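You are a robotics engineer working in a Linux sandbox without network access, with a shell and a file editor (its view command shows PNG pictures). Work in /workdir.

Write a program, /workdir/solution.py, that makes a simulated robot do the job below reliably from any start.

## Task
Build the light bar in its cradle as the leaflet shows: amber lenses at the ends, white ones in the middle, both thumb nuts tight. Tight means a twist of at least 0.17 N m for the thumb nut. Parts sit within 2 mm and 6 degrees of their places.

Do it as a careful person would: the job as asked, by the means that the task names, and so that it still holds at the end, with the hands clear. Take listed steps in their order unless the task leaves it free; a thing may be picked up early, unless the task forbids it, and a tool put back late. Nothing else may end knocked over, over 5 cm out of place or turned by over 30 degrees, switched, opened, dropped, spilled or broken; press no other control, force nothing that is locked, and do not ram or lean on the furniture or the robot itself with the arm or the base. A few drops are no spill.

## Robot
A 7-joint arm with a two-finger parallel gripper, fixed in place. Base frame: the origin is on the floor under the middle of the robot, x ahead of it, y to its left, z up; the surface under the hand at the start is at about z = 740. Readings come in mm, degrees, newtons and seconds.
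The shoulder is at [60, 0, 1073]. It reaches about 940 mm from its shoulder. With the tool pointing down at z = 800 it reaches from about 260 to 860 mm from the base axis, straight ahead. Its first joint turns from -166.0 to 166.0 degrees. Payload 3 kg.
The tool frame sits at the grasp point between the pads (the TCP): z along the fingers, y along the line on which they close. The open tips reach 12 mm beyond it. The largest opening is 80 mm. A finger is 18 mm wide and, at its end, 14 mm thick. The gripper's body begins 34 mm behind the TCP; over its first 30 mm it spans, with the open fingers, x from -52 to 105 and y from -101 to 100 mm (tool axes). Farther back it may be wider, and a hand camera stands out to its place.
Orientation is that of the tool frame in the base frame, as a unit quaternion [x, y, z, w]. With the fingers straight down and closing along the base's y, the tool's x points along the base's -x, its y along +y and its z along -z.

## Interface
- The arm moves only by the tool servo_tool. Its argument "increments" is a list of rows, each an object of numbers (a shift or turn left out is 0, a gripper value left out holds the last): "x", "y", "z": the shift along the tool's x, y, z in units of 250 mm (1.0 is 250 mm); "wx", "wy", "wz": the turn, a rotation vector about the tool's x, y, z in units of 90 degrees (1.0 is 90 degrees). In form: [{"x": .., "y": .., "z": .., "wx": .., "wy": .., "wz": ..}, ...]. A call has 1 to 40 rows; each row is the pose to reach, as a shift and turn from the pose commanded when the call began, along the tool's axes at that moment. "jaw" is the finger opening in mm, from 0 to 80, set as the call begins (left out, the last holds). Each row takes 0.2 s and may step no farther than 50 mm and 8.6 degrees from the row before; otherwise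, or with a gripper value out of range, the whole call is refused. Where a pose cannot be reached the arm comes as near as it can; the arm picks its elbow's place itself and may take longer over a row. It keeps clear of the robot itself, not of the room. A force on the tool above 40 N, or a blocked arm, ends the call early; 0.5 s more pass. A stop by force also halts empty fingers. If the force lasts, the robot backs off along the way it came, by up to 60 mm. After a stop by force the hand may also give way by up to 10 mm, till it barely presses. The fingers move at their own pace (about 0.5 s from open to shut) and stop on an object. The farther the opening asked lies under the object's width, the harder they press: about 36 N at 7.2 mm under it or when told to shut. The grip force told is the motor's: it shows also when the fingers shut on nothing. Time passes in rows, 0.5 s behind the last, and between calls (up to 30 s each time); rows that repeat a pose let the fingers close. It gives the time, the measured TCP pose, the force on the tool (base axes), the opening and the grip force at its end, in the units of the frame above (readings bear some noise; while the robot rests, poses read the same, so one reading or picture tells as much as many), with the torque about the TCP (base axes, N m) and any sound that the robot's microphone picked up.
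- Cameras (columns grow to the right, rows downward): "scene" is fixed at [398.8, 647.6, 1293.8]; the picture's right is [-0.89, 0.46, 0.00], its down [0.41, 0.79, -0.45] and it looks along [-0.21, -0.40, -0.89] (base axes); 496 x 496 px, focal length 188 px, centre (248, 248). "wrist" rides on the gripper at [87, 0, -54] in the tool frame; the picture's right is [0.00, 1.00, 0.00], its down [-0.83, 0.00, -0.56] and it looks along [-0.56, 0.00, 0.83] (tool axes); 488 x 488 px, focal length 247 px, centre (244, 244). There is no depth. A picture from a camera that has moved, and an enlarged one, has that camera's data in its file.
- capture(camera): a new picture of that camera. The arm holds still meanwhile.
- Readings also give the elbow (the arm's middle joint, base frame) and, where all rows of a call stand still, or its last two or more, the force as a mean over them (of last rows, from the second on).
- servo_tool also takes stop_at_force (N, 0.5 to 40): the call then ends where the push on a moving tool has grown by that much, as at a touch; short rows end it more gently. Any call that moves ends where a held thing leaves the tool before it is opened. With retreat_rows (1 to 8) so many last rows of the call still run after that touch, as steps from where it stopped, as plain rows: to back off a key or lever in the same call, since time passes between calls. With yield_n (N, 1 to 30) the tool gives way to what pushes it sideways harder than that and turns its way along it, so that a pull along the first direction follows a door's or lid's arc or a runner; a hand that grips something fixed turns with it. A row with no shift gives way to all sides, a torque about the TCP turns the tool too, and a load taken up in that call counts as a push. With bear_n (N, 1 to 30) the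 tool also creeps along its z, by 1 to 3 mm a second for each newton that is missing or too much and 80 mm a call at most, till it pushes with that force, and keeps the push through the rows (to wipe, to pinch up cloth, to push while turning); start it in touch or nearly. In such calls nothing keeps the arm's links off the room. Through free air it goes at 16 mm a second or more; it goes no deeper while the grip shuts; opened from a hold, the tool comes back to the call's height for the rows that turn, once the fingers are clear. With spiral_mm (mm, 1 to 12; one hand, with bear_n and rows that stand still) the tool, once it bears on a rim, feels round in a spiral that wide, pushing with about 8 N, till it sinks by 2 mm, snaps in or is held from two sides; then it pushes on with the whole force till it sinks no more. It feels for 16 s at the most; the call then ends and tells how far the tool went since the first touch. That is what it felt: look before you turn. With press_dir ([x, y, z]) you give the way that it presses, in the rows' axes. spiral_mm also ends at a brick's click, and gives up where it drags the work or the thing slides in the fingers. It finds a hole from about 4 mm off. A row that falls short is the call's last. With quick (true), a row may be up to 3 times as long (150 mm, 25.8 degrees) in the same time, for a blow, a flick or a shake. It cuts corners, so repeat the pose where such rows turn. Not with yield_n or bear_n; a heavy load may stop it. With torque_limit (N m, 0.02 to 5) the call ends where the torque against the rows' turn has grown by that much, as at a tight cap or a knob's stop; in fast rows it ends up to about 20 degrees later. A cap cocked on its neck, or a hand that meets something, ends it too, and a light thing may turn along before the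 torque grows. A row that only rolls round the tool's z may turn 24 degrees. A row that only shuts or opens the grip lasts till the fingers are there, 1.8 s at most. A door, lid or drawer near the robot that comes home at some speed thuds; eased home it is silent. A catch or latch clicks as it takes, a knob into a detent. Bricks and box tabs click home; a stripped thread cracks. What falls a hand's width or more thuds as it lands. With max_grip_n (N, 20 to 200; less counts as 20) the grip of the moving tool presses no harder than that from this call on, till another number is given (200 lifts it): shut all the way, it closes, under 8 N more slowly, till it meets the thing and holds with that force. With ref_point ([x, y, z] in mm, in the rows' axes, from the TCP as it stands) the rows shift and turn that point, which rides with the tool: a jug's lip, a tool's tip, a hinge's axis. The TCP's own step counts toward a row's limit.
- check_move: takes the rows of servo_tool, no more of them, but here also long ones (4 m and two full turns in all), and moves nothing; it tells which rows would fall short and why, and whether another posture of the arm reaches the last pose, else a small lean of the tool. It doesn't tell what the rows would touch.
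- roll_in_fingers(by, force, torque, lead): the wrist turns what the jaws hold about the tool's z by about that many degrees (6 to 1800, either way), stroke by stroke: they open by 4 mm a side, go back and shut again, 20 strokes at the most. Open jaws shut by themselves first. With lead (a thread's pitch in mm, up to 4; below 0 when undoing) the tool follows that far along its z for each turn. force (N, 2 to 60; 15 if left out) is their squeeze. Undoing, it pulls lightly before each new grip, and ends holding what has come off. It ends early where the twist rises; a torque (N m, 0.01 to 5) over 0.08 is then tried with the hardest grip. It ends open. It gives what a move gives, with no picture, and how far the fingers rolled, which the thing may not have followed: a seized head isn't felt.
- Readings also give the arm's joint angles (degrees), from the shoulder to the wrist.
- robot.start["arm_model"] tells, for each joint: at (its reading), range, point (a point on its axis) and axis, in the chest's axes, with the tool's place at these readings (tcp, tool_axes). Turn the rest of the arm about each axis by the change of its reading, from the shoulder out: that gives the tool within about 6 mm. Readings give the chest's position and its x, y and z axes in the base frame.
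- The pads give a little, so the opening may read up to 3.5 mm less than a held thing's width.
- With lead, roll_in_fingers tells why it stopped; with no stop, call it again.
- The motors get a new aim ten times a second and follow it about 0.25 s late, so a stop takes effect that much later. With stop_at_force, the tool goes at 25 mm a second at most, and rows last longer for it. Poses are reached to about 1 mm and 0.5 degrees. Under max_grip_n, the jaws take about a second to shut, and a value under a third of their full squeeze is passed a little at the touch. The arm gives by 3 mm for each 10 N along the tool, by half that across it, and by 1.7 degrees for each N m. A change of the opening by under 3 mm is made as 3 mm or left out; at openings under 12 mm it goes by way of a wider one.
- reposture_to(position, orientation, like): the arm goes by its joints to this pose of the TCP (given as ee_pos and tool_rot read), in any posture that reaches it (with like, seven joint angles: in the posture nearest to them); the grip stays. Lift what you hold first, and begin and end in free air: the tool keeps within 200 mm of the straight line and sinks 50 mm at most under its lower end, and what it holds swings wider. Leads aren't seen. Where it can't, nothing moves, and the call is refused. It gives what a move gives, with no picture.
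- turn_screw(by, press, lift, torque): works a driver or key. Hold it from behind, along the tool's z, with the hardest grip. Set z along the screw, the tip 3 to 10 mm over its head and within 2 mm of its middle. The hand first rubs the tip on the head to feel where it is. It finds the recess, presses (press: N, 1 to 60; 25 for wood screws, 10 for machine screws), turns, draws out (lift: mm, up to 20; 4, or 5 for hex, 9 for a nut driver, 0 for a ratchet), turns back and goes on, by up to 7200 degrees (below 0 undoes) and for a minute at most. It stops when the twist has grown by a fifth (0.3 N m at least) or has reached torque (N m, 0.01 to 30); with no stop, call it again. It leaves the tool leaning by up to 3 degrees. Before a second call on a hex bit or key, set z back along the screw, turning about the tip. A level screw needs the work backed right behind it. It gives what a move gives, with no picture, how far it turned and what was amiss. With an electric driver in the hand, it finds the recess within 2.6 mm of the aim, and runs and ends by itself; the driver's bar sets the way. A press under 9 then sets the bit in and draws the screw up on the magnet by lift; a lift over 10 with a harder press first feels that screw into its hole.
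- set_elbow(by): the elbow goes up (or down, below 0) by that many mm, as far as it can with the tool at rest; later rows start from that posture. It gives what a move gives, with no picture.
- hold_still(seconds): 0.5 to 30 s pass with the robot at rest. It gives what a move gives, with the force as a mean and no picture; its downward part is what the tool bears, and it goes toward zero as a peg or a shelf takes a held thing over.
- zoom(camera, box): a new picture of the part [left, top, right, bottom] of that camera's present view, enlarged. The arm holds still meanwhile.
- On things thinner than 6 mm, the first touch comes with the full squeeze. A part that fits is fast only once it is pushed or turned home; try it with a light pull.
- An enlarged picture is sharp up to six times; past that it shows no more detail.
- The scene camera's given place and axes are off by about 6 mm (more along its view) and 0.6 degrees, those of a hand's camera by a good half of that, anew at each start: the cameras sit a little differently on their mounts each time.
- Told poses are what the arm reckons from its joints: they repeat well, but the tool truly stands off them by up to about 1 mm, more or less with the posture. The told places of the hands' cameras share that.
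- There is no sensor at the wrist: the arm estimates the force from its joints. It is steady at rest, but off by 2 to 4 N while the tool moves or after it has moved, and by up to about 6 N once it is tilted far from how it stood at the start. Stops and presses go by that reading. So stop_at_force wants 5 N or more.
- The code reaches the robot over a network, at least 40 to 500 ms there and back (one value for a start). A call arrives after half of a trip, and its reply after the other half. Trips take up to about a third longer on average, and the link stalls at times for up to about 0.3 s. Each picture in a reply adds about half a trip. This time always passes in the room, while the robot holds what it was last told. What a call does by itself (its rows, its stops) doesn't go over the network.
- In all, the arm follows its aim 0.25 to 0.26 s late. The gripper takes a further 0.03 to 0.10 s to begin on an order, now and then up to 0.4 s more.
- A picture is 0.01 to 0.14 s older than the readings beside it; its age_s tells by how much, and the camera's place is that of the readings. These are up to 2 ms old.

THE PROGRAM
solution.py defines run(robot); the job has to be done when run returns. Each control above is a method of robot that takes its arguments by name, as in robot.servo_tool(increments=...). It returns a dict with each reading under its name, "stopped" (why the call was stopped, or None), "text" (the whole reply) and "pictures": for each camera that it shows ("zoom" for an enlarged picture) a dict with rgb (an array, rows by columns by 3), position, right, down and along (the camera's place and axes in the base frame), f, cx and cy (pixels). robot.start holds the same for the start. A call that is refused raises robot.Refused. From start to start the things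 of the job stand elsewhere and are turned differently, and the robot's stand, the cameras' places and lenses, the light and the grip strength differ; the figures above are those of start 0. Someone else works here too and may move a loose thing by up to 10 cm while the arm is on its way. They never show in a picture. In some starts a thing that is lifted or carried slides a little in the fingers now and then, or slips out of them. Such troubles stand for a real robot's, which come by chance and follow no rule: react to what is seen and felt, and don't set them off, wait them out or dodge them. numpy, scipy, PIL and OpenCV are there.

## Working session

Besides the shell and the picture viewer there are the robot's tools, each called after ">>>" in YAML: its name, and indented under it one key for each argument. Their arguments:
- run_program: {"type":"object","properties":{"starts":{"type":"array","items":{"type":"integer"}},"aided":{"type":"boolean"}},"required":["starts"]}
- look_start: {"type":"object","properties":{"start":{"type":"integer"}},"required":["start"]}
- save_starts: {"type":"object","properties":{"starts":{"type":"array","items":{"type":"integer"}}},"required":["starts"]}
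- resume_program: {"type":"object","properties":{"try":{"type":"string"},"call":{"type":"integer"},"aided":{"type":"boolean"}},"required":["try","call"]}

Start 0 reads:
time_s: 0.0
ee_pos: [325.3, 455.6, 1071.8]
tool_rot: [0.0, 1.0, 0.0, 0.0]
force: [0.0, 0.0, 0.0]
torque: [0.0, 0.0, 0.0]
gripper_width: 80.0
finger_force: 0.1
joint angles: [58.6, -3.4, 1.1, 122.5, 0.1, 60.9, 59.7]
elbow: [92.0, 55.0, 1392.9]
chest position: [-0.1, -0.1, 1073.0]
chest axes: [[1.0, 0.0, 0.0], [0.0, 1.0, 0.0], [0.0, 0.0, 1.0]]
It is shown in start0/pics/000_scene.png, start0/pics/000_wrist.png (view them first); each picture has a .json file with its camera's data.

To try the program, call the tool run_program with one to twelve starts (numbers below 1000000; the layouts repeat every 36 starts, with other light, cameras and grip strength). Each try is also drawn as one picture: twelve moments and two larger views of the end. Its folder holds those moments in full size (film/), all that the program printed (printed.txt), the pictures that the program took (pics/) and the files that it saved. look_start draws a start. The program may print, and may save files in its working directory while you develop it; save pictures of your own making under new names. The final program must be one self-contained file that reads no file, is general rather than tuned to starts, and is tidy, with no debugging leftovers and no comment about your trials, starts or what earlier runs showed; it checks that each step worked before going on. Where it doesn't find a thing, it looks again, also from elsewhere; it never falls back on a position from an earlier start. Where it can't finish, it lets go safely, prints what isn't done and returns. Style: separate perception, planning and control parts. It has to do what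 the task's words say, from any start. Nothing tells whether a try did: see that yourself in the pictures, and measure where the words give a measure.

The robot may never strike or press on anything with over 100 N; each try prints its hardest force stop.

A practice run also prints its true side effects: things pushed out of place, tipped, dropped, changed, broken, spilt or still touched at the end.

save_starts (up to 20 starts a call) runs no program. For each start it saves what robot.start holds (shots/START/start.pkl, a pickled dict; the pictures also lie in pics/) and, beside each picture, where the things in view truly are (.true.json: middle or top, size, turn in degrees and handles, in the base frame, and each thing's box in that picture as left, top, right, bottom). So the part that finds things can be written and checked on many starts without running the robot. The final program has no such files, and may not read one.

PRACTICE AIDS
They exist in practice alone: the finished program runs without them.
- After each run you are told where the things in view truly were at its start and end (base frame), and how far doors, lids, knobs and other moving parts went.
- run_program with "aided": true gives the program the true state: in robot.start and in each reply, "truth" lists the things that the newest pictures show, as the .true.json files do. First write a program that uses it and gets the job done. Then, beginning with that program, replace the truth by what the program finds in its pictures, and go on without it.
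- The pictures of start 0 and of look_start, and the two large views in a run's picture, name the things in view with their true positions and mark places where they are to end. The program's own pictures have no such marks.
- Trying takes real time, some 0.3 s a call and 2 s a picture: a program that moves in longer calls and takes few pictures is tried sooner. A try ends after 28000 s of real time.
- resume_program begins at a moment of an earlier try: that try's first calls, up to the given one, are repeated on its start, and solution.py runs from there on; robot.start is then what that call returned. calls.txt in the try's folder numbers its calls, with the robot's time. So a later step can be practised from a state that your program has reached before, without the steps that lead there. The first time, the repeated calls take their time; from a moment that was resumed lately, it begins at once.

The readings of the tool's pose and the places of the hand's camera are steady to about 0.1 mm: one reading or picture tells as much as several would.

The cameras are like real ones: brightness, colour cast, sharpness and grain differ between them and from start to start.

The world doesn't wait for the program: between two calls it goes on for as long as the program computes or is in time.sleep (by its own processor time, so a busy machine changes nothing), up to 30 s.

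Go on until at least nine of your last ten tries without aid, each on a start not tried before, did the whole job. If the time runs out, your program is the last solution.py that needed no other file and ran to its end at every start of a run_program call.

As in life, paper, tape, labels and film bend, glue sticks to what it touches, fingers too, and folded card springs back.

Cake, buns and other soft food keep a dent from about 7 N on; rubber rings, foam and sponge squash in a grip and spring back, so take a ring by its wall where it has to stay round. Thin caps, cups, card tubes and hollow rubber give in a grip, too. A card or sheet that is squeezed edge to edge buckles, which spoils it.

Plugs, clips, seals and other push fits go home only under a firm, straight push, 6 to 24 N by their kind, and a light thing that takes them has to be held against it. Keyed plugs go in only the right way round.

```bash
cd /workdir; ls -laR . | head -50; cat start0/pics/*.json; nproc; python3 -c "import cv2, scipy, numpy; print(cv2.__version__, scipy.__version__, numpy.__version__)"; python3 --version
```

```text
.:
total 16
drwxr-xr-x  4 agent agent 4096 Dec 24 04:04 .
drwxr-xr-x 22 root  root  4096 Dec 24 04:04 ..
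drwxr-xr-x  2 agent agent 4096 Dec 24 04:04 pics
drwxr-xr-x  3 agent agent 4096 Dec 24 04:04 start0

./pics:
total 8
drwxr-xr-x 2 agent agent 4096 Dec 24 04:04 .
drwxr-xr-x 4 agent agent 4096 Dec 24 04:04 ..

./start0:
total 12
drwxr-xr-x 3 agent agent 4096 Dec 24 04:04 .
drwxr-xr-x 4 agent agent 4096 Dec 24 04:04 ..
drwxr-xr-x 2 agent agent 4096 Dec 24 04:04 pics

./start0/pics:
total 704
drwxr-xr-x 2 agent agent   4096 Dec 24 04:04 .
drwxr-xr-x 3 agent agent   4096 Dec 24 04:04 ..
-rw-r--r-- 1 agent agent    194 Jan  1  1970 000_scene.json
-rw-r--r-- 1 agent agent 414628 Jan  1  1970 000_scene.png
-rw-r--r-- 1 agent agent    183 Jan  1  1970 000_wrist.json
-rw-r--r-- 1 agent agent 282957 Jan  1  1970 000_wrist.png
{"position": [398.8, 647.6, 1293.8], "right": [-0.8879, 0.46, 0.0], "down": [0.4104, 0.7921, -0.4518], "along": [-0.2078, -0.4011, -0.8921], "f": 187.5, "cx": 248.0, "cy": 248.0, "age_s": 0.082}{"position": [238.8, 455.6, 1124.6], "right": [0.0, 1.0, -0.0], "down": [0.8273, -0.0, 0.5618], "along": [0.5618, -0.0, -0.8273], "f": 247.2, "cx": 244.0, "cy": 244.0, "age_s": 0.101}2
4.12.0 1.16.1 2.3.5
Python 3.13.15
```

View /workdir/start0/pics/000_scene.png

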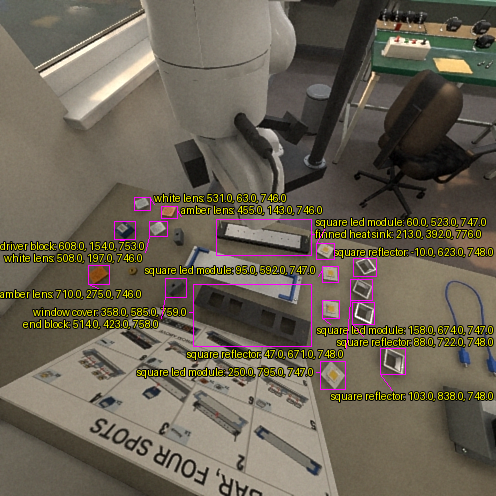

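View /workdir/start0/pics/000_wrist.png

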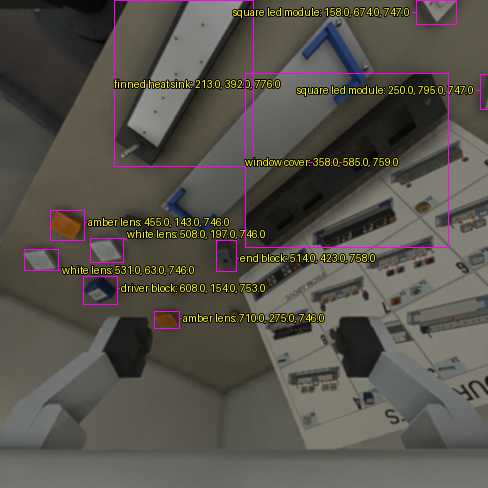

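>>> save_starts:
  starts: [0,1,2,3,4,5,6,7,8,9,10,11,12,13,14,15,16,17]

```text
shots/0: start.pkl, pics/000_scene.true.json, pics/000_wrist.true.json
shots/1: start.pkl, pics/000_scene.true.json, pics/000_wrist.true.json
shots/2: start.pkl, pics/000_scene.true.json, pics/000_wrist.true.json
shots/3: start.pkl, pics/000_scene.true.json, pics/000_wrist.true.json
shots/4: start.pkl, pics/000_scene.true.json, pics/000_wrist.true.json
shots/5: start.pkl, pics/000_scene.true.json, pics/000_wrist.true.json
shots/6: start.pkl, pics/000_scene.true.json, pics/000_wrist.true.json
shots/7: start.pkl, pics/000_scene.true.json, pics/000_wrist.true.json
shots/8: start.pkl, pics/000_scene.true.json, pics/000_wrist.true.json
shots/9: start.pkl, pics/000_scene.true.json, pics/000_wrist.true.json
shots/10: start.pkl, pics/000_scene.true.json, pics/000_wrist.true.json
shots/11: start.pkl, pics/000_scene.true.json, pics/000_wrist.true.json
shots/12: start.pkl, pics/000_scene.true.json, pics/000_wrist.true.json
shots/13: start.pkl, pics/000_scene.true.json, pics/000_wrist.true.json
shots/14: start.pkl, pics/000_scene.true.json, pics/000_wrist.true.json
shots/15: start.pkl, pics/000_scene.true.json, pics/000_wrist.true.json
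shots/16: start.pkl, pics/000_scene.true.json, pics/000_wrist.true.json
shots/17: start.pkl, pics/000_scene.true.json, pics/000_wrist.true.json
```

>>> look_start:
  start: 1

```text
time_s: 0.0
ee_pos: [458.8, 159.0, 985.4]
tool_rot: [0.0, 1.0, 0.0, 0.001]
force: [0.0, 0.0, 0.0]
torque: [0.0, 0.0, 0.0]
gripper_width: 80.1
finger_force: 0.1
joint angles: [21.3, -13.3, 0.5, 147.3, 0.1, 45.9, 21.7]
elbow: [67.0, 3.0, 1400.0]
chest position: [0.1, -0.0, 1073.0]
chest axes: [[1.0, 0.0, 0.0], [0.0, 1.0, 0.0], [0.0, 0.0, 1.0]]
pictures: runs/002_start1/pics/000_scene.png, runs/002_start1/pics/000_wrist.png
```

```bash
cd /workdir; ls shots/0 shots/0/pics; cat shots/0/pics/000_scene.true.json; echo; cat shots/0/pics/000_wrist.true.json; python3 -c "
import pickle
d=pickle.load(open('shots/0/start.pkl','rb'))
for k,v in d.items():
    if k!='pictures': print(k,v)
print({k:{a:(b if a!='rgb' else b.shape) for a,b in v.items()} for k,v in d['pictures'].items()})
"
```

```text
shots/0:
pics
start.pkl

shots/0/pics:
000_scene.json
000_scene.png
000_scene.true.json
000_wrist.json
000_wrist.png
000_wrist.true.json
{"time_s": 0.0, "things": [{"name": "finned heat sink", "centre": [213.0, 392.0, 776.0], "size": [300.0, 56.0, 73.0], "yaw": -39.0, "tilt": 0, "foot_top_z": [740.0, 813.0], "box": [216, 219, 311, 255]}, {"name": "driver block", "centre": [608.0, 154.0, 753.0], "size": [36.0, 44.0, 26.0], "yaw": -63.0, "tilt": 0, "foot_top_z": [740.0, 766.0], "box": [114, 221, 135, 239]}, {"name": "square led module", "centre": [158.0, 674.0, 747.0], "size": [40.0, 40.0, 14.0], "yaw": 142.0, "tilt": 0, "foot_top_z": [740.0, 754.0], "box": [322, 300, 339, 318]}, {"name": "square reflector", "centre": [-10.0, 623.0, 748.0], "size": [42.0, 42.0, 17.0], "yaw": 84.0, "tilt": 0, "foot_top_z": [740.0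, 757.0], "box": [353, 258, 376, 276]}, {"name": "amber lens", "centre": [455.0, 143.0, 746.0], "size": [42.0, 42.0, 13.0], "yaw": -39.0, "tilt": 0, "foot_top_z": [740.0, 753.0], "box": [161, 206, 177, 218]}, {"name": "square led module", "centre": [95.0, 592.0, 747.0], "size": [40.0, 40.0, 14.0], "yaw": 55.0, "tilt": 0, "foot_top_z": [740.0, 754.0], "box": [322, 266, 338, 282]}, {"name": "square reflector", "centre": [88.0, 722.0, 748.0], "size": [42.0, 42.0, 17.0], "yaw": 125.0, "tilt": 0, "foot_top_z": [740.0, 757.0], "box": [352, 302, 374, 324]}, {"name": "white lens", "centre": [531.0, 63.0, 746.0], "size": [42.0, 42.0, 13.0], "yaw": 96.0, "tilt": 0, "foot_top_z": [740.0, 753.0], "box": [134, 197, 150, 210]}, {"name": "square led module", "centre": [250.0, 795.0, 747.0], "size": [40.0, 40.0, 14.0], "yaw": 16.0, "tilt": 0, "foot_top_z": [740.0, 754.0], "box": [320, 361, 345, 389]}, {"name": "square reflector", "centre": [47.0, 671.0, 748.0], "size": [42.0, 42.0, 17.0], "yaw": 118.0, "tilt": 0, "foot_top_z": [740.0, 757.0], "box": [350, 279, 372, 300]}, {"name": "white lens", "centre": [508.0, 197.0, 746.0], "size": [42.0, 42.0, 13.0], "yaw": -77.0, "tilt": 0, "foot_top_z": [740.0, 753.0], "box": [149, 221, 167, 236]}, {"name": "square led module", "centre": [60.0, 523.0, 747.0], "size": [40.0, 40.0, 14.0], "yaw": -152.0, "tilt": 0, "foot_top_z": [740.0, 754.0], "box": [316, 243, 334, 259]}, {"name": "square reflector", "centre": [103.0, 838.0, 748.0], "size": [42.0, 42.0, 17.0], "yaw": -53.0, "tilt": 0, "foot_top_z": [740.0, 757.0], "box": [380, 348, 405, 374]}, {"name": "amber lens", "centre": [710.0, 275.0, 746.0], "size": [42.0, 42.0, 13.0], "yaw": 18.0, "tilt": 0, "foot_top_z": [740.0, 753.0], "box": [88, 265, 109, 284]}, {"name": "window cover", "centre": [358.0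, 585.0, 759.0], "size": [300.0, 56.0, 37.0], "yaw": 133.0, "tilt": 0, "foot_top_z": [740.0, 777.0], "box": [193, 284, 311, 346]}, {"name": "end block", "centre": [514.0, 423.0, 758.0], "size": [22.0, 48.0, 35.0], "yaw": 106.0, "tilt": 0, "foot_top_z": [740.0, 775.0], "box": [165, 278, 186, 297]}]}
{"time_s": 0.0, "things": [{"name": "finned heat sink", "centre": [213.0, 392.0, 776.0], "size": [300.0, 56.0, 73.0], "yaw": -39.0, "tilt": 0, "foot_top_z": [740.0, 813.0], "box": [114, 0, 253, 166]}, {"name": "driver block", "centre": [608.0, 154.0, 753.0], "size": [36.0, 44.0, 26.0], "yaw": -63.0, "tilt": 0, "foot_top_z": [740.0, 766.0], "box": [83, 276, 117, 304]}, {"name": "square led module", "centre": [158.0, 674.0, 747.0], "size": [40.0, 40.0, 14.0], "yaw": 142.0, "tilt": 0, "foot_top_z": [740.0, 754.0], "box": [416, 0, 456, 24]}, {"name": "square reflector", "centre": [-10.0, 623.0, 748.0], "size": [42.0, 42.0, 17.0], "yaw": 84.0, "tilt": 0, "foot_top_z": [740.0, 757.0]}, {"name": "amber lens", "centre": [455.0, 143.0, 746.0], "size": [42.0, 42.0, 13.0], "yaw": -39.0, "tilt": 0, "foot_top_z": [740.0, 753.0], "box": [50, 210, 84, 240]}, {"name": "square led module", "centre": [95.0, 592.0, 747.0], "size": [40.0, 40.0, 14.0], "yaw": 55.0, "tilt": 0, "foot_top_z": [740.0, 754.0]}, {"name": "square reflector", "centre": [88.0, 722.0, 748.0], "size": [42.0, 42.0, 17.0], "yaw": 125.0, "tilt": 0, "foot_top_z": [740.0, 757.0]}, {"name": "white lens", "centre": [531.0, 63.0, 746.0], "size": [42.0, 42.0, 13.0], "yaw": 96.0, "tilt": 0, "foot_top_z": [740.0, 753.0], "box": [24, 249, 58, 270]}, {"name": "square led module", "centre": [250.0, 795.0, 747.0], "size": [40.0, 40.0, 14.0], "yaw": 16.0, "tilt": 0, "foot_top_z": [740.0, 754.0], "box": [480, 74, 488, 109]}, {"name": "square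 reflector", "centre": [47.0, 671.0, 748.0], "size": [42.0, 42.0, 17.0], "yaw": 118.0, "tilt": 0, "foot_top_z": [740.0, 757.0]}, {"name": "white lens", "centre": [508.0, 197.0, 746.0], "size": [42.0, 42.0, 13.0], "yaw": -77.0, "tilt": 0, "foot_top_z": [740.0, 753.0], "box": [90, 238, 123, 262]}, {"name": "square led module", "centre": [60.0, 523.0, 747.0], "size": [40.0, 40.0, 14.0], "yaw": -152.0, "tilt": 0, "foot_top_z": [740.0, 754.0]}, {"name": "square reflector", "centre": [103.0, 838.0, 748.0], "size": [42.0, 42.0, 17.0], "yaw": -53.0, "tilt": 0, "foot_top_z": [740.0, 757.0]}, {"name": "amber lens", "centre": [710.0, 275.0, 746.0], "size": [42.0, 42.0, 13.0], "yaw": 18.0, "tilt": 0, "foot_top_z": [740.0, 753.0], "box": [154, 311, 179, 328]}, {"name": "window cover", "centre": [358.0, 585.0, 759.0], "size": [300.0, 56.0, 37.0], "yaw": 133.0, "tilt": 0, "foot_top_z": [740.0, 777.0], "box": [245, 73, 448, 247]}, {"name": "end block", "centre": [514.0, 423.0, 758.0], "size": [22.0, 48.0, 35.0], "yaw": 106.0, "tilt": 0, "foot_top_z": [740.0, 775.0], "box": [216, 240, 236, 271]}]}stopped None
text time_s: 0.0
ee_pos: [325.3, 455.6, 1071.8]
tool_rot: [0.0, 1.0, 0.0, 0.0]
force: [0.0, 0.0, 0.0]
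torque: [0.0, 0.0, 0.0]
gripper_width: 80.0
finger_force: 0.1
joint angles: [58.6, -3.4, 1.1, 122.5, 0.1, 60.9, 59.7]
elbow: [92.0, 55.0, 1392.9]
chest position: [-0.1, -0.1, 1073.0]
chest axes: [[1.0, 0.0, 0.0], [0.0, 1.0, 0.0], [0.0, 0.0, 1.0]]
time_s 0.0
ee_pos [325.3, 455.6, 1071.8]
tool_rot [0.0, 1.0, 0.0, 0.0]
force [0.0, 0.0, 0.0]
torque [0.0, 0.0, 0.0]
gripper_width 80.0
finger_force 0.1
joint angles [58.6, -3.4, 1.1, 122.5, 0.1, 60.9, 59.7]
elbow [92.0, 55.0, 1392.9]
chest position [-0.1, -0.1, 1073.0]
chest axes [[1.0, 0.0, 0.0], [0.0, 1.0, 0.0], [0.0, 0.0, 1.0]]
arm_model {'at': [58.62, -3.42, 1.15, 122.5, 0.07, 60.94, 59.73], 'range': [[-164.0, 164.0], [-99.0, 99.0], [-164.0, 164.0], [6.0, 174.0], [-164.0, 164.0], [-33.0, 179.0], [-209.0, 119.0]], 'point': [[60.0, 0.0, 0.0], [60.0, 0.0, 0.0], [50.2, -16.1, 315.4], [91.6, 55.1, 320.4], [281.0, 379.6, 205.8], [281.0, 379.6, 205.8], [325.3, 455.5, 98.8]], 'axis': [[0.0, 0.0, 1.0], [-0.8537, 0.5208, 0.0], [-0.0311, -0.0509, 0.9982], [-0.8639, 0.5036, -0.0012], [0.4406, 0.7547, -0.486], [-0.8636, 0.5041, -0.0001], [-0.0001, -0.0003, -1.0]], 'slides': [False, False, False, False, False, False, False], 'tcp': [325.3, 455.5, -1.2], 'tool_axes': [[-1.0, 0.0001, 0.0001], [0.0001, 1.0, -0.0003], [-0.0001, -0.0003, -1.0]]}
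{'scene': {'position': array([ 398.8,  647.6, 1293.8]), 'right': array([-0.8879,  0.46  ,  0.    ]), 'down': array([ 0.4104,  0.7921, -0.4518]), 'along': array([-0.2078, -0.4011, -0.8921]), 'f': 187.5, 'cx': 248.0, 'cy': 248.0, 'age_s': 0.082, 'rgb': (496, 496, 3)}, 'wrist': {'position': array([ 238.8,  455.6, 1124.6]), 'right': array([ 0.,  1., -0.]), 'down': array([ 0.8273, -0.    ,  0.5618]), 'along': array([ 0.5618, -0.    , -0.8273]), 'f': 247.2, 'cx': 244.0, 'cy': 244.0, 'age_s': 0.101, 'rgb': (488, 488, 3)}}
```

View /workdir/runs/002_start1/pics/000_scene.png

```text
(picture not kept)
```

View /workdir/runs/002_start1/pics/000_wrist.png

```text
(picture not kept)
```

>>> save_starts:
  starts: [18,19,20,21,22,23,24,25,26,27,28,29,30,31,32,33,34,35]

```text
shots/18: start.pkl, pics/000_scene.true.json, pics/000_wrist.true.json
shots/19: start.pkl, pics/000_scene.true.json, pics/000_wrist.true.json
shots/20: start.pkl, pics/000_scene.true.json, pics/000_wrist.true.json
shots/21: start.pkl, pics/000_scene.true.json, pics/000_wrist.true.json
shots/22: start.pkl, pics/000_scene.true.json, pics/000_wrist.true.json
shots/23: start.pkl, pics/000_scene.true.json, pics/000_wrist.true.json
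shots/24: start.pkl, pics/000_scene.true.json, pics/000_wrist.true.json
shots/25: start.pkl, pics/000_scene.true.json, pics/000_wrist.true.json
shots/26: start.pkl, pics/000_scene.true.json, pics/000_wrist.true.json
shots/27: start.pkl, pics/000_scene.true.json, pics/000_wrist.true.json
shots/28: start.pkl, pics/000_scene.true.json, pics/000_wrist.true.json
shots/29: start.pkl, pics/000_scene.true.json, pics/000_wrist.true.json
shots/30: start.pkl, pics/000_scene.true.json, pics/000_wrist.true.json
shots/31: start.pkl, pics/000_scene.true.json, pics/000_wrist.true.json
shots/32: start.pkl, pics/000_scene.true.json, pics/000_wrist.true.json
shots/33: start.pkl, pics/000_scene.true.json, pics/000_wrist.true.json
shots/34: start.pkl, pics/000_scene.true.json, pics/000_wrist.true.json
shots/35: start.pkl, pics/000_scene.true.json, pics/000_wrist.true.json
```

```bash
cd /workdir; mkdir -p dev view; cat > dev/mont.py <<'E'
import pickle, numpy as np, cv2, json
for k in range(3):
    ims=[pickle.load(open(f'shots/{i}/start.pkl','rb'))['pictures']['scene']['rgb'] for i in range(k*12,k*12+12)]
    ims=[cv2.resize(i,(496,496)) for i in ims]
    m=np.vstack([np.hstack(ims[r*4:r*4+4]) for r in range(3)])
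    cv2.imwrite(f'view/scenes{k}.png',m[...,::-1])
for i in range(36):
    d=pickle.load(open(f'shots/{i}/start.pkl','rb'))
    s=d['pictures']['scene'];w=d['pictures']['wrist']
    t=json.load(open(f'shots/{i}/pics/000_scene.true.json'))['things']
    hs=[x for x in t if 'heat' in x['name']]
    cv=[x for x in t if 'cover' in x['name']]
    print(i,d['ee_pos'],d['chest position'],s['position'],s['f'],s['rgb'].shape[0],w['f'],w['rgb'].shape[0],len(t),[(h['centre'],h['yaw']) for h in hs+cv])
E
python3 dev/mont.py; cat shots/*/pics/*.true.json | grep -o '"name": "[^"]*"' | sort | uniq -c
```

```text
0 [325.3, 455.6, 1071.8] [-0.1, -0.1, 1073.0] [ 398.8  647.6 1293.8] 187.5 496 247.2 488 16 [([213.0, 392.0, 776.0], -39.0), ([358.0, 585.0, 759.0], 133.0)]
1 [458.8, 159.0, 985.4] [0.1, -0.0, 1073.0] [  51.9  499.7 1293.9] 166.2 496 247.2 488 16 [([233.0, 385.0, 776.0], -32.0), ([431.0, 564.0, 759.0], -48.0)]
2 [408.2, 297.7, 1006.6] [-0.2, 0.1, 1073.0] [  52.9  497.6 1295. ] 220.0 496 247.2 488 16 [([332.0, 56.0, 776.0], -87.0), ([585.0, 75.0, 759.0], 86.0)]
3 [61.0, 541.2, 1038.5] [-0.2, 0.1, 1073.0] [ 398.6  499.3 1453.3] 215.0 496 247.2 488 16 [([299.0, 248.0, 776.0], 128.0), ([452.0, 459.0, 759.0], -40.0)]
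4 [519.1, 211.2, 984.6] [-0.1, 0.1, 1073.0] [ 220.8  647.8 1454.1] 227.0 496 247.2 488 16 [([261.0, 311.0, 776.0], -38.0), ([402.0, 532.0, 759.0], 124.0)]
5 [407.8, 262.4, 1060.4] [-0.0, -0.0, 1072.9] [  52.8  500.5 1294.3] 166.2 496 247.2 488 16 [([259.0, 319.0, 776.0], 137.0), ([427.0, 487.0, 759.0], -46.0)]
6 [449.2, 87.9, 1032.1] [-0.1, 0.1, 1073.1] [ 399.5 -646.3 1294.5] 177.9 496 247.2 488 16 [([394.0, -70.0, 776.0], -138.0), ([531.0, -270.0, 759.0], 46.0)]
7 [123.8, 513.5, 1010.6] [-0.3, 0.1, 1073.1] [ 399.1  648.4 1453.9] 236.0 496 247.2 488 16 [([336.0, 228.0, 776.0], -44.0), ([444.0, 484.0, 759.0], -46.0)]
8 [318.8, -365.8, 1071.5] [-0.1, 0.0, 1072.9] [ 398.9  646.  1454.9] 199.5 496 247.2 488 16 [([302.0, -144.0, 776.0], -127.0), ([547.0, -277.0, 759.0], -147.0)]
9 [447.6, -172.6, 1028.5] [-0.0, -0.0, 1073.0] [  53.2 -499.  1294.1] 178.1 496 247.2 488 16 [([290.0, -157.0, 776.0], -130.0), ([461.0, -335.0, 759.0], -132.0)]
10 [348.9, 437.7, 1063.4] [-0.0, 0.3, 1073.1] [  52.9  646.1 1296.1] 194.8 496 247.2 488 16 [([301.0, 183.0, 776.0], -90.0), ([603.0, 141.0, 759.0], -93.0)]
11 [387.9, 291.3, 984.4] [-0.0, 0.2, 1072.8] [  53.   497.5 1295.1] 198.6 496 247.2 488 16 [([388.0, 117.0, 776.0], 90.0), ([604.0, 189.0, 759.0], -75.0)]
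12 [358.0, 327.6, 1083.3] [-0.1, 0.1, 1073.0] [  53.4  647.1 1295.8] 190.8 496 247.2 488 16 [([426.0, 95.0, 776.0], -81.0), ([689.0, 114.0, 759.0], -96.0)]
13 [55.6, 437.8, 1018.4] [-0.1, 0.1, 1073.2] [ 218.9  648.9 1293.8] 166.2 496 247.2 488 16 [([214.0, 407.0, 776.0], -44.0), ([383.0, 572.0, 759.0], -38.0)]
14 [534.0, 32.4, 984.7] [0.0, 0.3, 1073.0] [  52.6  648.8 1294.4] 166.2 496 247.2 488 16 [([216.0, 305.0, 776.0], -50.0), ([422.0, 466.0, 759.0], -44.0)]
15 [431.6, 52.0, 1062.4] [-0.2, -0.1, 1073.0] [ 402.3  647.3 1454.9] 204.8 496 247.2 488 16 [([332.0, 189.0, 776.0], -102.0), ([565.0, 218.0, 759.0], -95.0)]
16 [454.8, 165.9, 1024.5] [0.1, -0.1, 1072.8] [  52.9 -496.8 1455.5] 212.0 496 247.2 488 16 [([457.0, -47.0, 776.0], 94.0), ([695.0, 106.0, 759.0], -76.0)]
17 [59.1, 554.4, 1066.6] [0.1, -0.2, 1073.0] [ 398.1  649.  1454. ] 204.5 496 247.2 488 16 [([324.0, 268.0, 776.0], -39.0), ([506.0, 483.0, 759.0], -54.0)]
18 [406.7, 265.5, 1023.3] [-0.1, 0.2, 1073.0] [ 398.2  646.6 1292.4] 187.8 496 247.2 488 16 [([227.0, 317.0, 776.0], -32.0), ([371.0, 569.0, 759.0], -43.0)]
19 [384.3, -170.3, 1022.0] [-0.0, 0.0, 1073.1] [ 222.5  497.8 1294.7] 168.3 496 247.2 488 16 [([331.0, 114.0, 776.0], -94.0), ([600.0, 100.0, 759.0], 94.0)]
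20 [386.2, 138.6, 1085.4] [0.0, -0.2, 1073.3] [  53.3  646.7 1295.9] 220.6 496 247.2 488 16 [([330.0, 119.0, 776.0], -89.0), ([637.0, 225.0, 759.0], 93.0)]
21 [394.7, 396.0, 979.6] [0.1, -0.1, 1072.9] [ 221.9 -496.9 1455. ] 238.3 496 247.2 488 16 [([373.0, 92.0, 776.0], 89.0), ([637.0, -16.0, 759.0], 94.0)]
22 [485.2, 4.2, 992.7] [-0.0, -0.1, 1072.7] [ 399.4  647.2 1454.4] 231.7 496 247.2 488 16 [([343.0, 175.0, 776.0], -95.0), ([587.0, 165.0, 759.0], -98.0)]
23 [479.8, 72.1, 1054.2] [0.1, -0.2, 1073.1] [  52.9  646.8 1455.6] 244.8 496 247.2 488 16 [([341.0, 35.0, 776.0], 104.0), ([590.0, 40.0, 759.0], -90.0)]
24 [456.7, 259.4, 1016.0] [-0.0, -0.0, 1073.0] [  53.3  647.  1295.7] 248.4 496 247.2 488 16 [([419.0, 148.0, 776.0], -83.0), ([680.0, 186.0, 759.0], -97.0)]
25 [297.3, 321.4, 979.4] [-0.0, -0.1, 1073.1] [ 400.3  497.2 1293.8] 236.0 496 247.2 488 16 [([341.0, 63.0, 776.0], -99.0), ([571.0, 174.0, 759.0], -91.0)]
26 [210.9, 349.4, 1025.9] [0.2, -0.0, 1072.9] [ 399.7  499.4 1453.7] 211.2 496 247.2 488 16 [([245.0, 348.0, 776.0], -44.0), ([390.0, 499.0, 759.0], 146.0)]
27 [432.5, -184.8, 1018.4] [-0.1, 0.1, 1072.9] [ 220.  -646.7 1294.7] 186.6 496 247.2 488 16 [([299.0, -159.0, 776.0], -141.0), ([439.0, -347.0, 759.0], -139.0)]
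28 [436.0, -110.7, 1020.5] [0.1, -0.0, 1072.9] [ 222.2  497.  1295. ] 193.8 496 247.2 488 16 [([343.0, 37.0, 776.0], -78.0), ([572.0, 52.0, 759.0], -85.0)]
29 [429.4, 115.9, 981.8] [0.1, -0.1, 1073.1] [ 220.5  499.2 1453.8] 166.2 496 247.2 488 16 [([188.0, 366.0, 776.0], -53.0), ([341.0, 553.0, 759.0], -46.0)]
30 [233.0, 476.8, 994.8] [0.1, 0.0, 1073.0] [ 399.4  648.  1454.1] 201.8 496 247.2 488 16 [([318.0, 278.0, 776.0], -37.0), ([392.0, 538.0, 759.0], -46.0)]
31 [206.7, 328.6, 984.0] [0.0, 0.2, 1073.0] [ 399.4  647.9 1294.1] 167.9 496 247.2 488 16 [([190.0, 319.0, 776.0], -41.0), ([443.0, 468.0, 759.0], 119.0)]
32 [461.7, 104.4, 1043.2] [0.0, -0.0, 1073.0] [ 222.2 -496.2 1455.2] 190.3 496 247.2 488 16 [([414.0, 19.0, 776.0], -94.0), ([681.0, 49.0, 759.0], -89.0)]
33 [465.5, -137.0, 1039.4] [-0.1, -0.1, 1073.0] [ 220.2 -647.1 1454.5] 208.5 496 247.2 488 16 [([153.0, -283.0, 776.0], -137.0), ([455.0, -379.0, 759.0], -139.0)]
34 [426.6, 262.3, 1003.0] [0.0, -0.0, 1073.0] [  52.7  497.4 1295. ] 191.9 496 247.2 488 16 [([336.0, 151.0, 776.0], 77.0), ([642.0, 107.0, 759.0], 88.0)]
35 [189.1, 504.4, 991.9] [0.1, -0.0, 1073.0] [ 399.2  649.1 1453.8] 256.3 496 247.2 488 16 [([96.0, 407.0, 776.0], -48.0), ([398.0, 453.0, 759.0], 123.0)]
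    144 "name": "amber lens"
     72 "name": "driver block"
     72 "name": "end block"
     72 "name": "finned heat sink"
    288 "name": "square led module"
    288 "name": "square reflector"
    144 "name": "white lens"
     72 "name": "window cover"
```

View /workdir/view/scenes0.png

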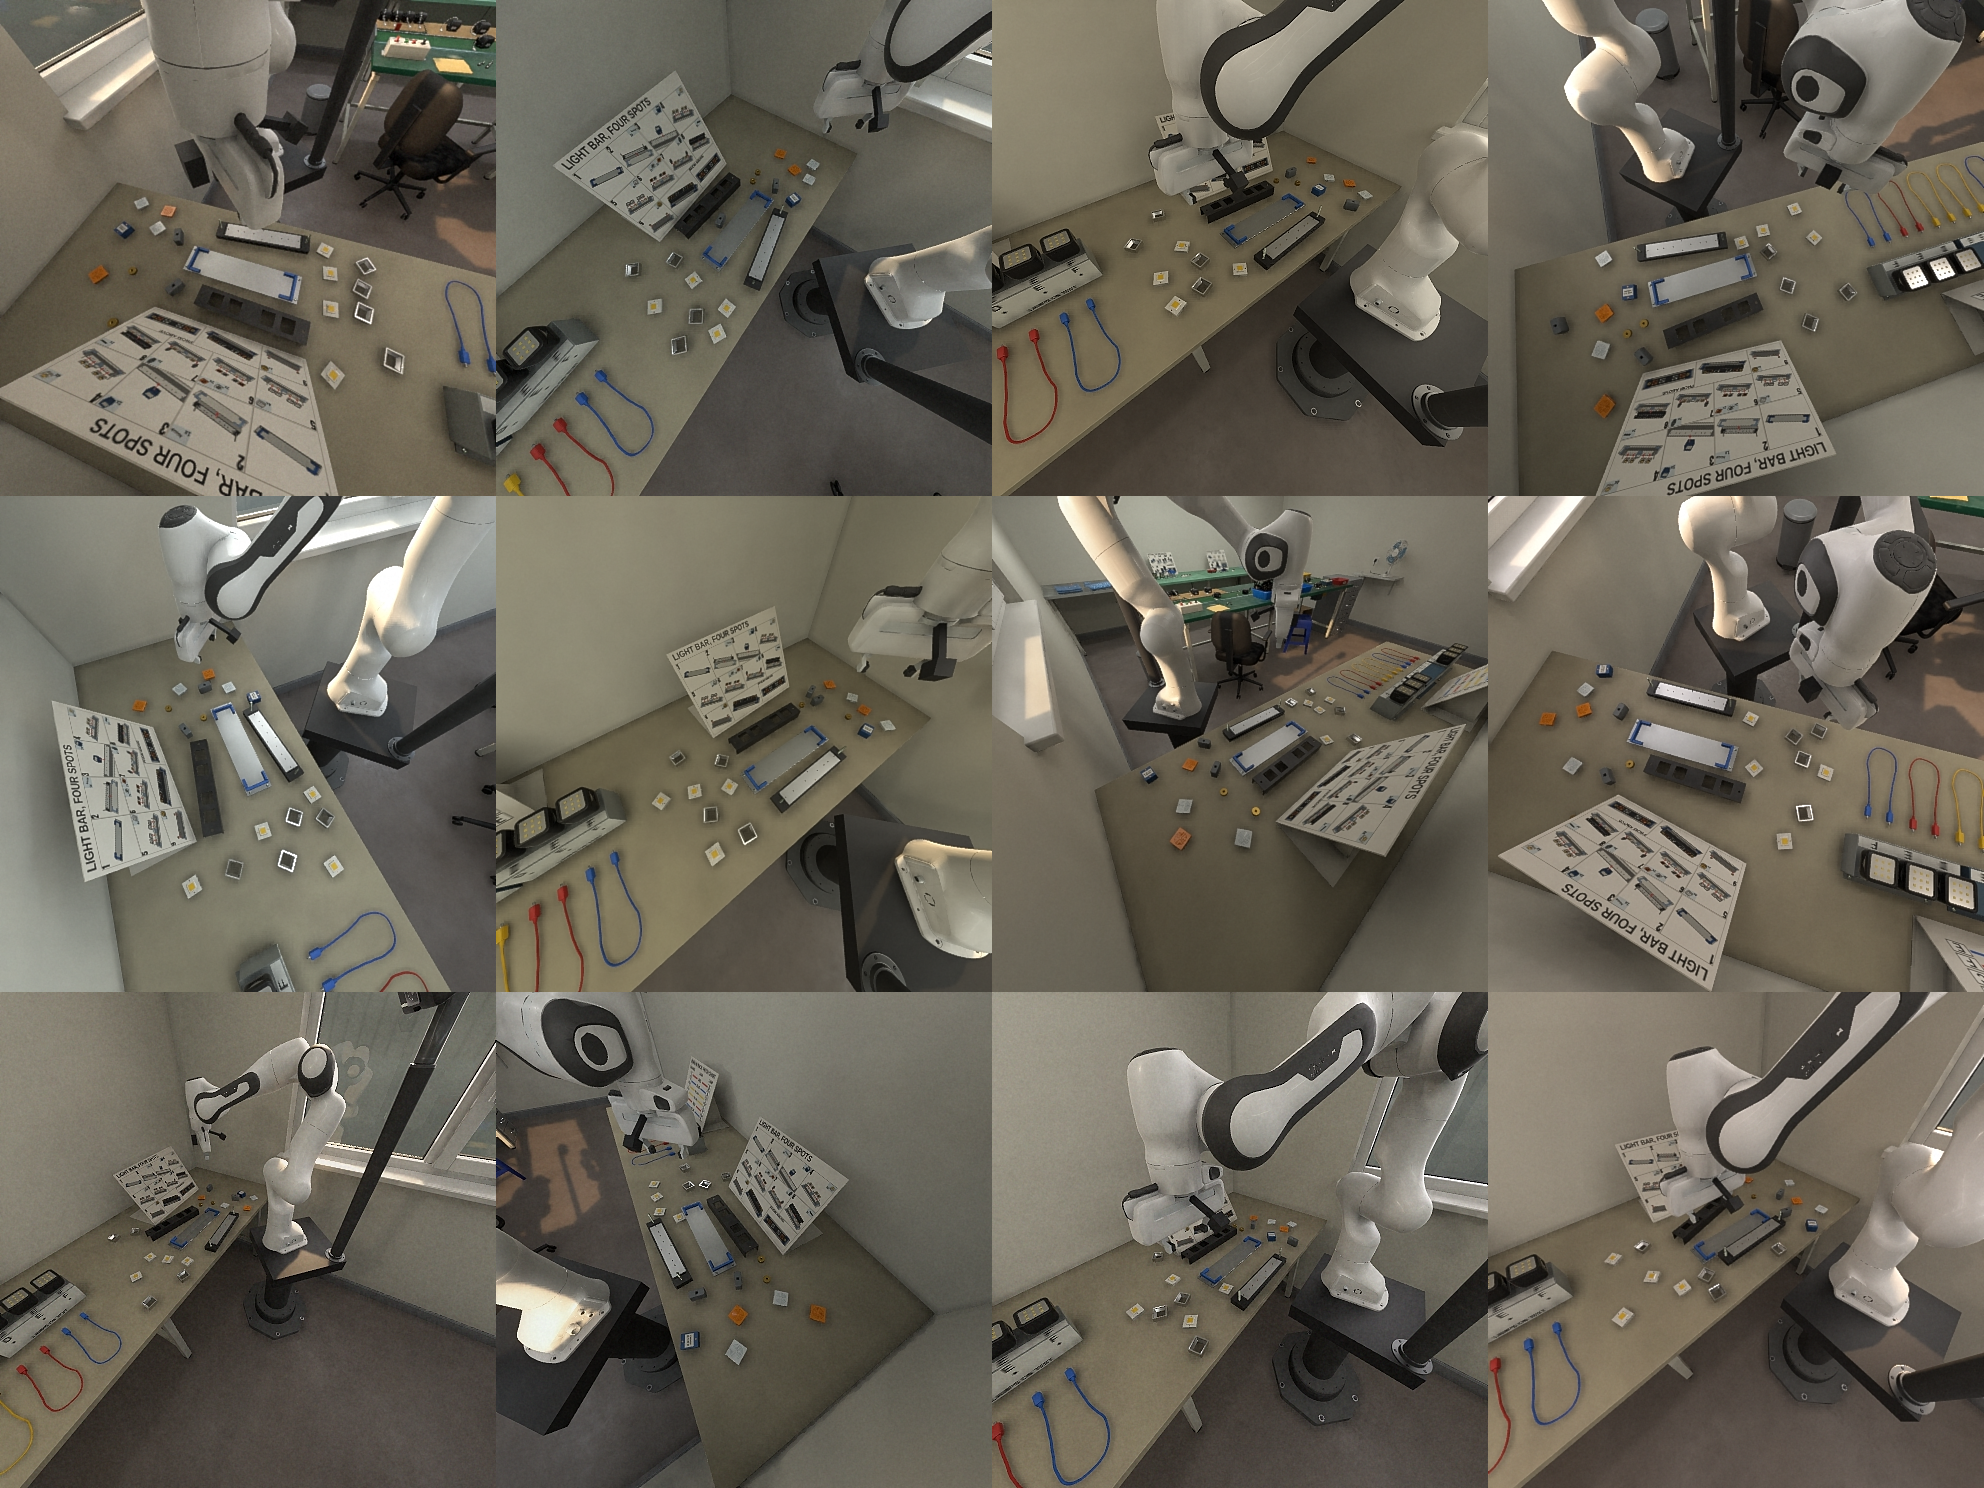

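```bash
cd /workdir; cat > solution.py <<'E'
import numpy as np
from scipy.spatial.transform import Rotation as Rot
def run(robot):
    r=robot.zoom(camera="scene",box=[50,65,235,250])
    print(r['text']); print({k:v for k,v in r['pictures']['zoom'].items() if k!='rgb'}, r['pictures']['zoom']['rgb'].shape)
    # look at the leaflet with the wrist camera
    a=np.radians(48)
    Rz=Rot.from_euler('z',a)
    R=Rz*Rot.from_euler('y',-25,degrees=True)*Rot.from_quat([0,1,0,0])
    r=robot.reposture_to(position=[380,440,960],orientation=list(R.as_quat()))
    print(r['text'])
    print(r.keys())
    r=robot.capture(camera="wrist")
    print(r['text'])
E
```

```text
(no output)
```

>>> run_program:
  starts: [1]
  aided: true

```text
start 1: the program ran to its end; ended at 2 s after 3 calls; force stops 0; side effects: none; picture: runs/004_start1/film.png
truly, at the start (base frame, mm): finned heat sink middle [233.0, 385.0, 776.0], turned -32.0 degrees; driver block middle [401.0, 247.0, 753.0], turned 26.0 degrees; square led module middle [57.0, 550.0, 747.0], turned 43.0 degrees; square reflector middle [227.0, 839.0, 748.0], turned -91.0 degrees; amber lens middle [544.0, 201.0, 746.0], turned -151.0 degrees; square led module middle [160.0, 646.0, 747.0], turned -59.0 degrees; square reflector middle [50.0, 644.0, 748.0], turned 82.0 degrees; white lens middle [486.0, 157.0, 746.0], turned 48.0 degrees; square led module middle [-8.0, 587.0, 747.0], turned -71.0 degrees; square reflector middle [-19.0, 698.0, 748.0], turned -87.0 degrees; white lens middle [559.0, 118.0, 746.0], turned 40.0 degrees; square led module middle [99.0, 770.0, 747.0], turned 180.0 degrees; square reflector middle [237.0, 702.0, 748.0], turned -127.0 degrees; amber lens middle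 [639.0, 239.0, 746.0], turned 148.0 degrees; window cover middle [431.0, 564.0, 759.0], turned -48.0 degrees; end block middle [356.0, 531.0, 758.0], turned -122.0 degrees
truly, at the end (base frame, mm): finned heat sink middle [233.0, 385.0, 776.0], turned -32.0 degrees; driver block middle [401.0, 247.0, 753.0], turned 26.0 degrees; square led module middle [57.0, 550.0, 747.0], turned 43.0 degrees; square reflector middle [227.0, 839.0, 748.0], turned -91.0 degrees; amber lens middle [544.0, 201.0, 746.0], turned -151.0 degrees; square led module middle [160.0, 646.0, 747.0], turned -59.0 degrees; square reflector middle [50.0, 644.0, 748.0], turned 82.0 degrees; square led module middle [-8.0, 587.0, 747.0], turned -71.0 degrees; square reflector middle [-19.0, 698.0, 748.0], turned -87.0 degrees; square led module middle [99.0, 770.0, 747.0], turned 180.0 degrees; square reflector middle [237.0, 702.0, 748.0], turned -127.0 degrees; window cover middle [431.0, 564.0, 759.0], turned -48.0 degrees; end block middle [356.0, 531.0, 758.0], turned -122.0 degrees; end block middle [472.0, 301.0, 758.0], turned 75.0 degrees; thumb nut middle [519.0, 382.0, 746.0], turned 82.0 degrees; thumb nut middle [560.0, 354.0, 746.0], turned -85.0 degrees
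2.68 times; it has an f, cx and cy of its own
{'position': array([  51.9,  499.7, 1293.9]), 'right': array([-0.1717, -0.9851,  0.    ]), 'down': array([-0.933 ,  0.1626, -0.3209]), 'along': array([ 0.3161, -0.0551, -0.9471]), 'f': 445.6, 'cx': 530.9, 'cy': 490.6, 'age_s': 0.059} (496, 496, 3)
time_s: 1.9
ee_pos: [380.1, 440.2, 960.2]
tool_rot: [-0.397, 0.892, 0.087, 0.198]
force: [3.1, -1.9, 2.3]
torque: [0.28, 0.15, 0.05]
gripper_width: 80.1
finger_force: 0.0
joint angles: [47.8, 2.5, 4.7, 143.5, -14.1, 9.3, 17.9]
elbow: [118.9, 76.0, 1385.0]
chest position: [0.1, 0.1, 1073.0]
chest axes: [[1.0, 0.0002, 0.0], [-0.0002, 1.0, 0.0], [0.0, 0.0, 1.0]]
dict_keys(['stopped', 'text', 'time_s', 'ee_pos', 'tool_rot', 'force', 'torque', 'gripper_width', 'finger_force', 'joint angles', 'elbow', 'chest position', 'chest axes', 'truth', 'pictures'])
taken
```

```bash
cd /workdir; find runs/004_start1 -type f; cat runs/004_start1/calls.txt
```

```text
runs/004_start1/film/01_0s.png
runs/004_start1/film/03_0s.png
runs/004_start1/film/07_2s.png
runs/004_start1/film/06_2s.png
runs/004_start1/film/09_2s.png
runs/004_start1/film/02_0s.png
runs/004_start1/film/00_0s.png
runs/004_start1/film/04_0s.png
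runs/004_start1/film/05_0s.png
runs/004_start1/film/10_2s.png
runs/004_start1/film/11_2s.png
runs/004_start1/film/08_2s.png
runs/004_start1/calls.txt
runs/004_start1/solution.py
runs/004_start1/printed.txt
runs/004_start1/pics/000_scene.png
runs/004_start1/pics/000_wrist.json
runs/004_start1/pics/000_scene.json
runs/004_start1/pics/000_wrist.png
runs/004_start1/pics/001_zoom.png
runs/004_start1/pics/001_zoom.json
runs/004_start1/pics/003_wrist.png
runs/004_start1/pics/003_wrist.json
runs/004_start1/film.png
1 0.1 s zoom
2 1.9 s reposture_to
3 2.0 s capture
```

View /workdir/runs/004_start1/film.png

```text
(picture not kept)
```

```bash
cd /workdir; cat > solution.py <<'E'
import numpy as np, time
from scipy.spatial.transform import Rotation as Rot
def run(robot):
    a=np.radians(48)
    Rz=Rot.from_euler('z',a)
    R=Rz*Rot.from_euler('y',-45,degrees=True)*Rot.from_quat([0,1,0,0])
    r=robot.reposture_to(position=[400,500,990],orientation=list(R.as_quat()))
    print(r['text'])
    r=robot.capture(camera="wrist")
    print(r['truth'])
E
```

```text
(no output)
```

>>> run_program:
  starts: [1]
  aided: true

```text
start 1: the program ran to its end; ended at 3 s after 2 calls; force stops 0; side effects: none; picture: runs/005_start1/film.png
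truly, at the start (base frame, mm): finned heat sink middle [233.0, 385.0, 776.0], turned -32.0 degrees; driver block middle [401.0, 247.0, 753.0], turned 26.0 degrees; square led module middle [57.0, 550.0, 747.0], turned 43.0 degrees; square reflector middle [227.0, 839.0, 748.0], turned -91.0 degrees; amber lens middle [544.0, 201.0, 746.0], turned -151.0 degrees; square led module middle [160.0, 646.0, 747.0], turned -59.0 degrees; square reflector middle [50.0, 644.0, 748.0], turned 82.0 degrees; white lens middle [486.0, 157.0, 746.0], turned 48.0 degrees; square led module middle [-8.0, 587.0, 747.0], turned -71.0 degrees; square reflector middle [-19.0, 698.0, 748.0], turned -87.0 degrees; white lens middle [559.0, 118.0, 746.0], turned 40.0 degrees; square led module middle [99.0, 770.0, 747.0], turned 180.0 degrees; square reflector middle [237.0, 702.0, 748.0], turned -127.0 degrees; amber lens middle [639.0, 239.0, 746.0], turned 148.0 degrees; window cover middle [431.0, 564.0, 759.0], turned -48.0 degrees; end block middle [356.0, 531.0, 758.0], turned -122.0 degrees
truly, at the end (base frame, mm): finned heat sink middle [233.0, 385.0, 776.0], turned -32.0 degrees; square led module middle [57.0, 550.0, 747.0], turned 43.0 degrees; square reflector middle [227.0, 839.0, 748.0], turned -91.0 degrees; square led module middle [160.0, 646.0, 747.0], turned -59.0 degrees; square reflector middle [50.0, 644.0, 748.0], turned 82.0 degrees; square led module middle [-8.0, 587.0, 747.0], turned -71.0 degrees; square reflector middle [-19.0, 698.0, 748.0], turned -87.0 degrees; square led module middle [99.0, 770.0, 747.0], turned 180.0 degrees; square reflector middle [237.0, 702.0, 748.0], turned -127.0 degrees; window cover middle [431.0, 564.0, 759.0], turned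 -48.0 degrees; end block middle [356.0, 531.0, 758.0], turned -122.0 degrees; leaflet middle [535.0, 687.0, 873.0], turned -42.0 degrees
ce: 0.0
joint angles: [95.4, 13.0, -37.5, 140.4, 7.4, -15.1, 5.9]
elbow: [96.9, 139.0, 1366.0]
chest position: [0.1, -0.0, 1073.0]
chest axes: [[1.0, 0.0001, 0.0], [-0.0001, 1.0, 0.0], [0.0, 0.0, 1.0]]
[{'name': 'finned heat sink', 'centre': [233.0, 385.0, 776.0], 'size': [300.0, 56.0, 73.0], 'yaw': -32.0, 'tilt': 0, 'foot_top_z': [740.0, 813.0]}, {'name': 'driver block', 'centre': [401.0, 247.0, 753.0], 'size': [36.0, 44.0, 26.0], 'yaw': 26.0, 'tilt': 0, 'foot_top_z': [740.0, 766.0]}, {'name': 'square led module', 'centre': [57.0, 550.0, 747.0], 'size': [40.0, 40.0, 14.0], 'yaw': 43.0, 'tilt': 0, 'foot_top_z': [740.0, 754.0]}, {'name': 'square reflector', 'centre': [227.0, 839.0, 748.0], 'size': [42.0, 42.0, 17.0], 'yaw': -91.0, 'tilt': 0, 'foot_top_z': [740.0, 757.0]}, {'name': 'amber lens', 'centre': [544.0, 201.0, 746.0], 'size': [42.0, 42.0, 13.0], 'yaw': -151.0, 'tilt': 0, 'foot_top_z': [740.0, 753.0]}, {'name': 'square led module', 'centre': [160.0, 646.0, 747.0], 'size': [40.0, 40.0, 14.0], 'yaw': -59.0, 'tilt': 0, 'foot_top_z': [740.0, 754.0]}, {'name': 'square reflector', 'centre': [50.0, 644.0, 748.0], 'size': [42.0, 42.0, 17.0], 'yaw': 82.0, 'tilt': 0, 'foot_top_z': [740.0, 757.0]}, {'name': 'white lens', 'centre': [486.0, 157.0, 746.0], 'size': [42.0, 42.0, 13.0], 'yaw': 48.0, 'tilt': 0, 'foot_top_z': [740.0, 753.0]}, {'name': 'square led module', 'centre': [-8.0, 587.0, 747.0], 'size': [40.0, 40.0, 14.0], 'yaw': -71.0, 'tilt': 0, 'foot_top_z': [740.0, 754.0]}, {'name': 'square reflector', 'centre': [-19.0, 698.0, 748.0], 'size': [42.0, 42.0, 17.0], 'yaw': -87.0, 'tilt': 0, 'foot_top_z': [740.0, 757.0]}, {'name': 'white lens',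 'centre': [559.0, 118.0, 746.0], 'size': [42.0, 42.0, 13.0], 'yaw': 40.0, 'tilt': 0, 'foot_top_z': [740.0, 753.0]}, {'name': 'square led module', 'centre': [99.0, 770.0, 747.0], 'size': [40.0, 40.0, 14.0], 'yaw': 180.0, 'tilt': 0, 'foot_top_z': [740.0, 754.0]}, {'name': 'square reflector', 'centre': [237.0, 702.0, 748.0], 'size': [42.0, 42.0, 17.0], 'yaw': -127.0, 'tilt': 0, 'foot_top_z': [740.0, 757.0]}, {'name': 'amber lens', 'centre': [639.0, 239.0, 746.0], 'size': [42.0, 42.0, 13.0], 'yaw': 148.0, 'tilt': 0, 'foot_top_z': [740.0, 753.0]}, {'name': 'window cover', 'centre': [431.0, 564.0, 759.0], 'size': [300.0, 56.0, 37.0], 'yaw': -48.0, 'tilt': 0, 'foot_top_z': [740.0, 777.0]}, {'name': 'end block', 'centre': [356.0, 531.0, 758.0], 'size': [22.0, 48.0, 35.0], 'yaw': -122.0, 'tilt': 0, 'foot_top_z': [740.0, 775.0]}]
```

View /workdir/runs/005_start1/pics/002_wrist.png

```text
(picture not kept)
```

```bash
cd /workdir; cat > solution.py <<'E'
import numpy as np, time
from scipy.spatial.transform import Rotation as Rot
def run(robot):
    a=np.radians(48)
    Rz=Rot.from_euler('z',a)
    R=Rz*Rot.from_euler('y',-45,degrees=True)*Rot.from_quat([0,1,0,0])
    r=robot.reposture_to(position=[400,500,990],orientation=list(R.as_quat()))
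    for (x,y,h) in [(370,268,41),(295,268,41),(222,268,41),(148,268,41),(380,205,41),(300,205,41),(220,205,41),(140,205,41),(392,130,48),(285,130,66),(150,130,66)]:
        robot.zoom(camera="wrist",box=[x-h,y-h,x+h,y+h])
E
```

```text
(no output)
```

>>> run_program:
  starts: [1]
  aided: true

```text
start 1: the program ran to its end; ended at 5 s after 12 calls; force stops 0; side effects: none; picture: runs/006_start1/film.png
truly, at the start (base frame, mm): finned heat sink middle [233.0, 385.0, 776.0], turned -32.0 degrees; driver block middle [401.0, 247.0, 753.0], turned 26.0 degrees; square led module middle [57.0, 550.0, 747.0], turned 43.0 degrees; square reflector middle [227.0, 839.0, 748.0], turned -91.0 degrees; amber lens middle [544.0, 201.0, 746.0], turned -151.0 degrees; square led module middle [160.0, 646.0, 747.0], turned -59.0 degrees; square reflector middle [50.0, 644.0, 748.0], turned 82.0 degrees; white lens middle [486.0, 157.0, 746.0], turned 48.0 degrees; square led module middle [-8.0, 587.0, 747.0], turned -71.0 degrees; square reflector middle [-19.0, 698.0, 748.0], turned -87.0 degrees; white lens middle [559.0, 118.0, 746.0], turned 40.0 degrees; square led module middle [99.0, 770.0, 747.0], turned 180.0 degrees; square reflector middle [237.0, 702.0, 748.0], turned -127.0 degrees; amber lens middle [639.0, 239.0, 746.0], turned 148.0 degrees; window cover middle [431.0, 564.0, 759.0], turned -48.0 degrees; end block middle [356.0, 531.0, 758.0], turned -122.0 degrees
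truly, at the end (base frame, mm): finned heat sink middle [233.0, 385.0, 776.0], turned -32.0 degrees; square led module middle [57.0, 550.0, 747.0], turned 43.0 degrees; square reflector middle [227.0, 839.0, 748.0], turned -91.0 degrees; square led module middle [160.0, 646.0, 747.0], turned -59.0 degrees; square reflector middle [50.0, 644.0, 748.0], turned 82.0 degrees; square led module middle [-8.0, 587.0, 747.0], turned -71.0 degrees; square reflector middle [-19.0, 698.0, 748.0], turned -87.0 degrees; square led module middle [99.0, 770.0, 747.0], turned 180.0 degrees; square reflector middle [237.0, 702.0, 748.0], turned -127.0 degrees; window cover middle [431.0, 564.0, 759.0], turned -48.0 degrees; end block middle [356.0, 531.0, 758.0], turned -122.0 degrees; leaflet middle [535.0, 687.0, 873.0], turned -42.0 degrees
```

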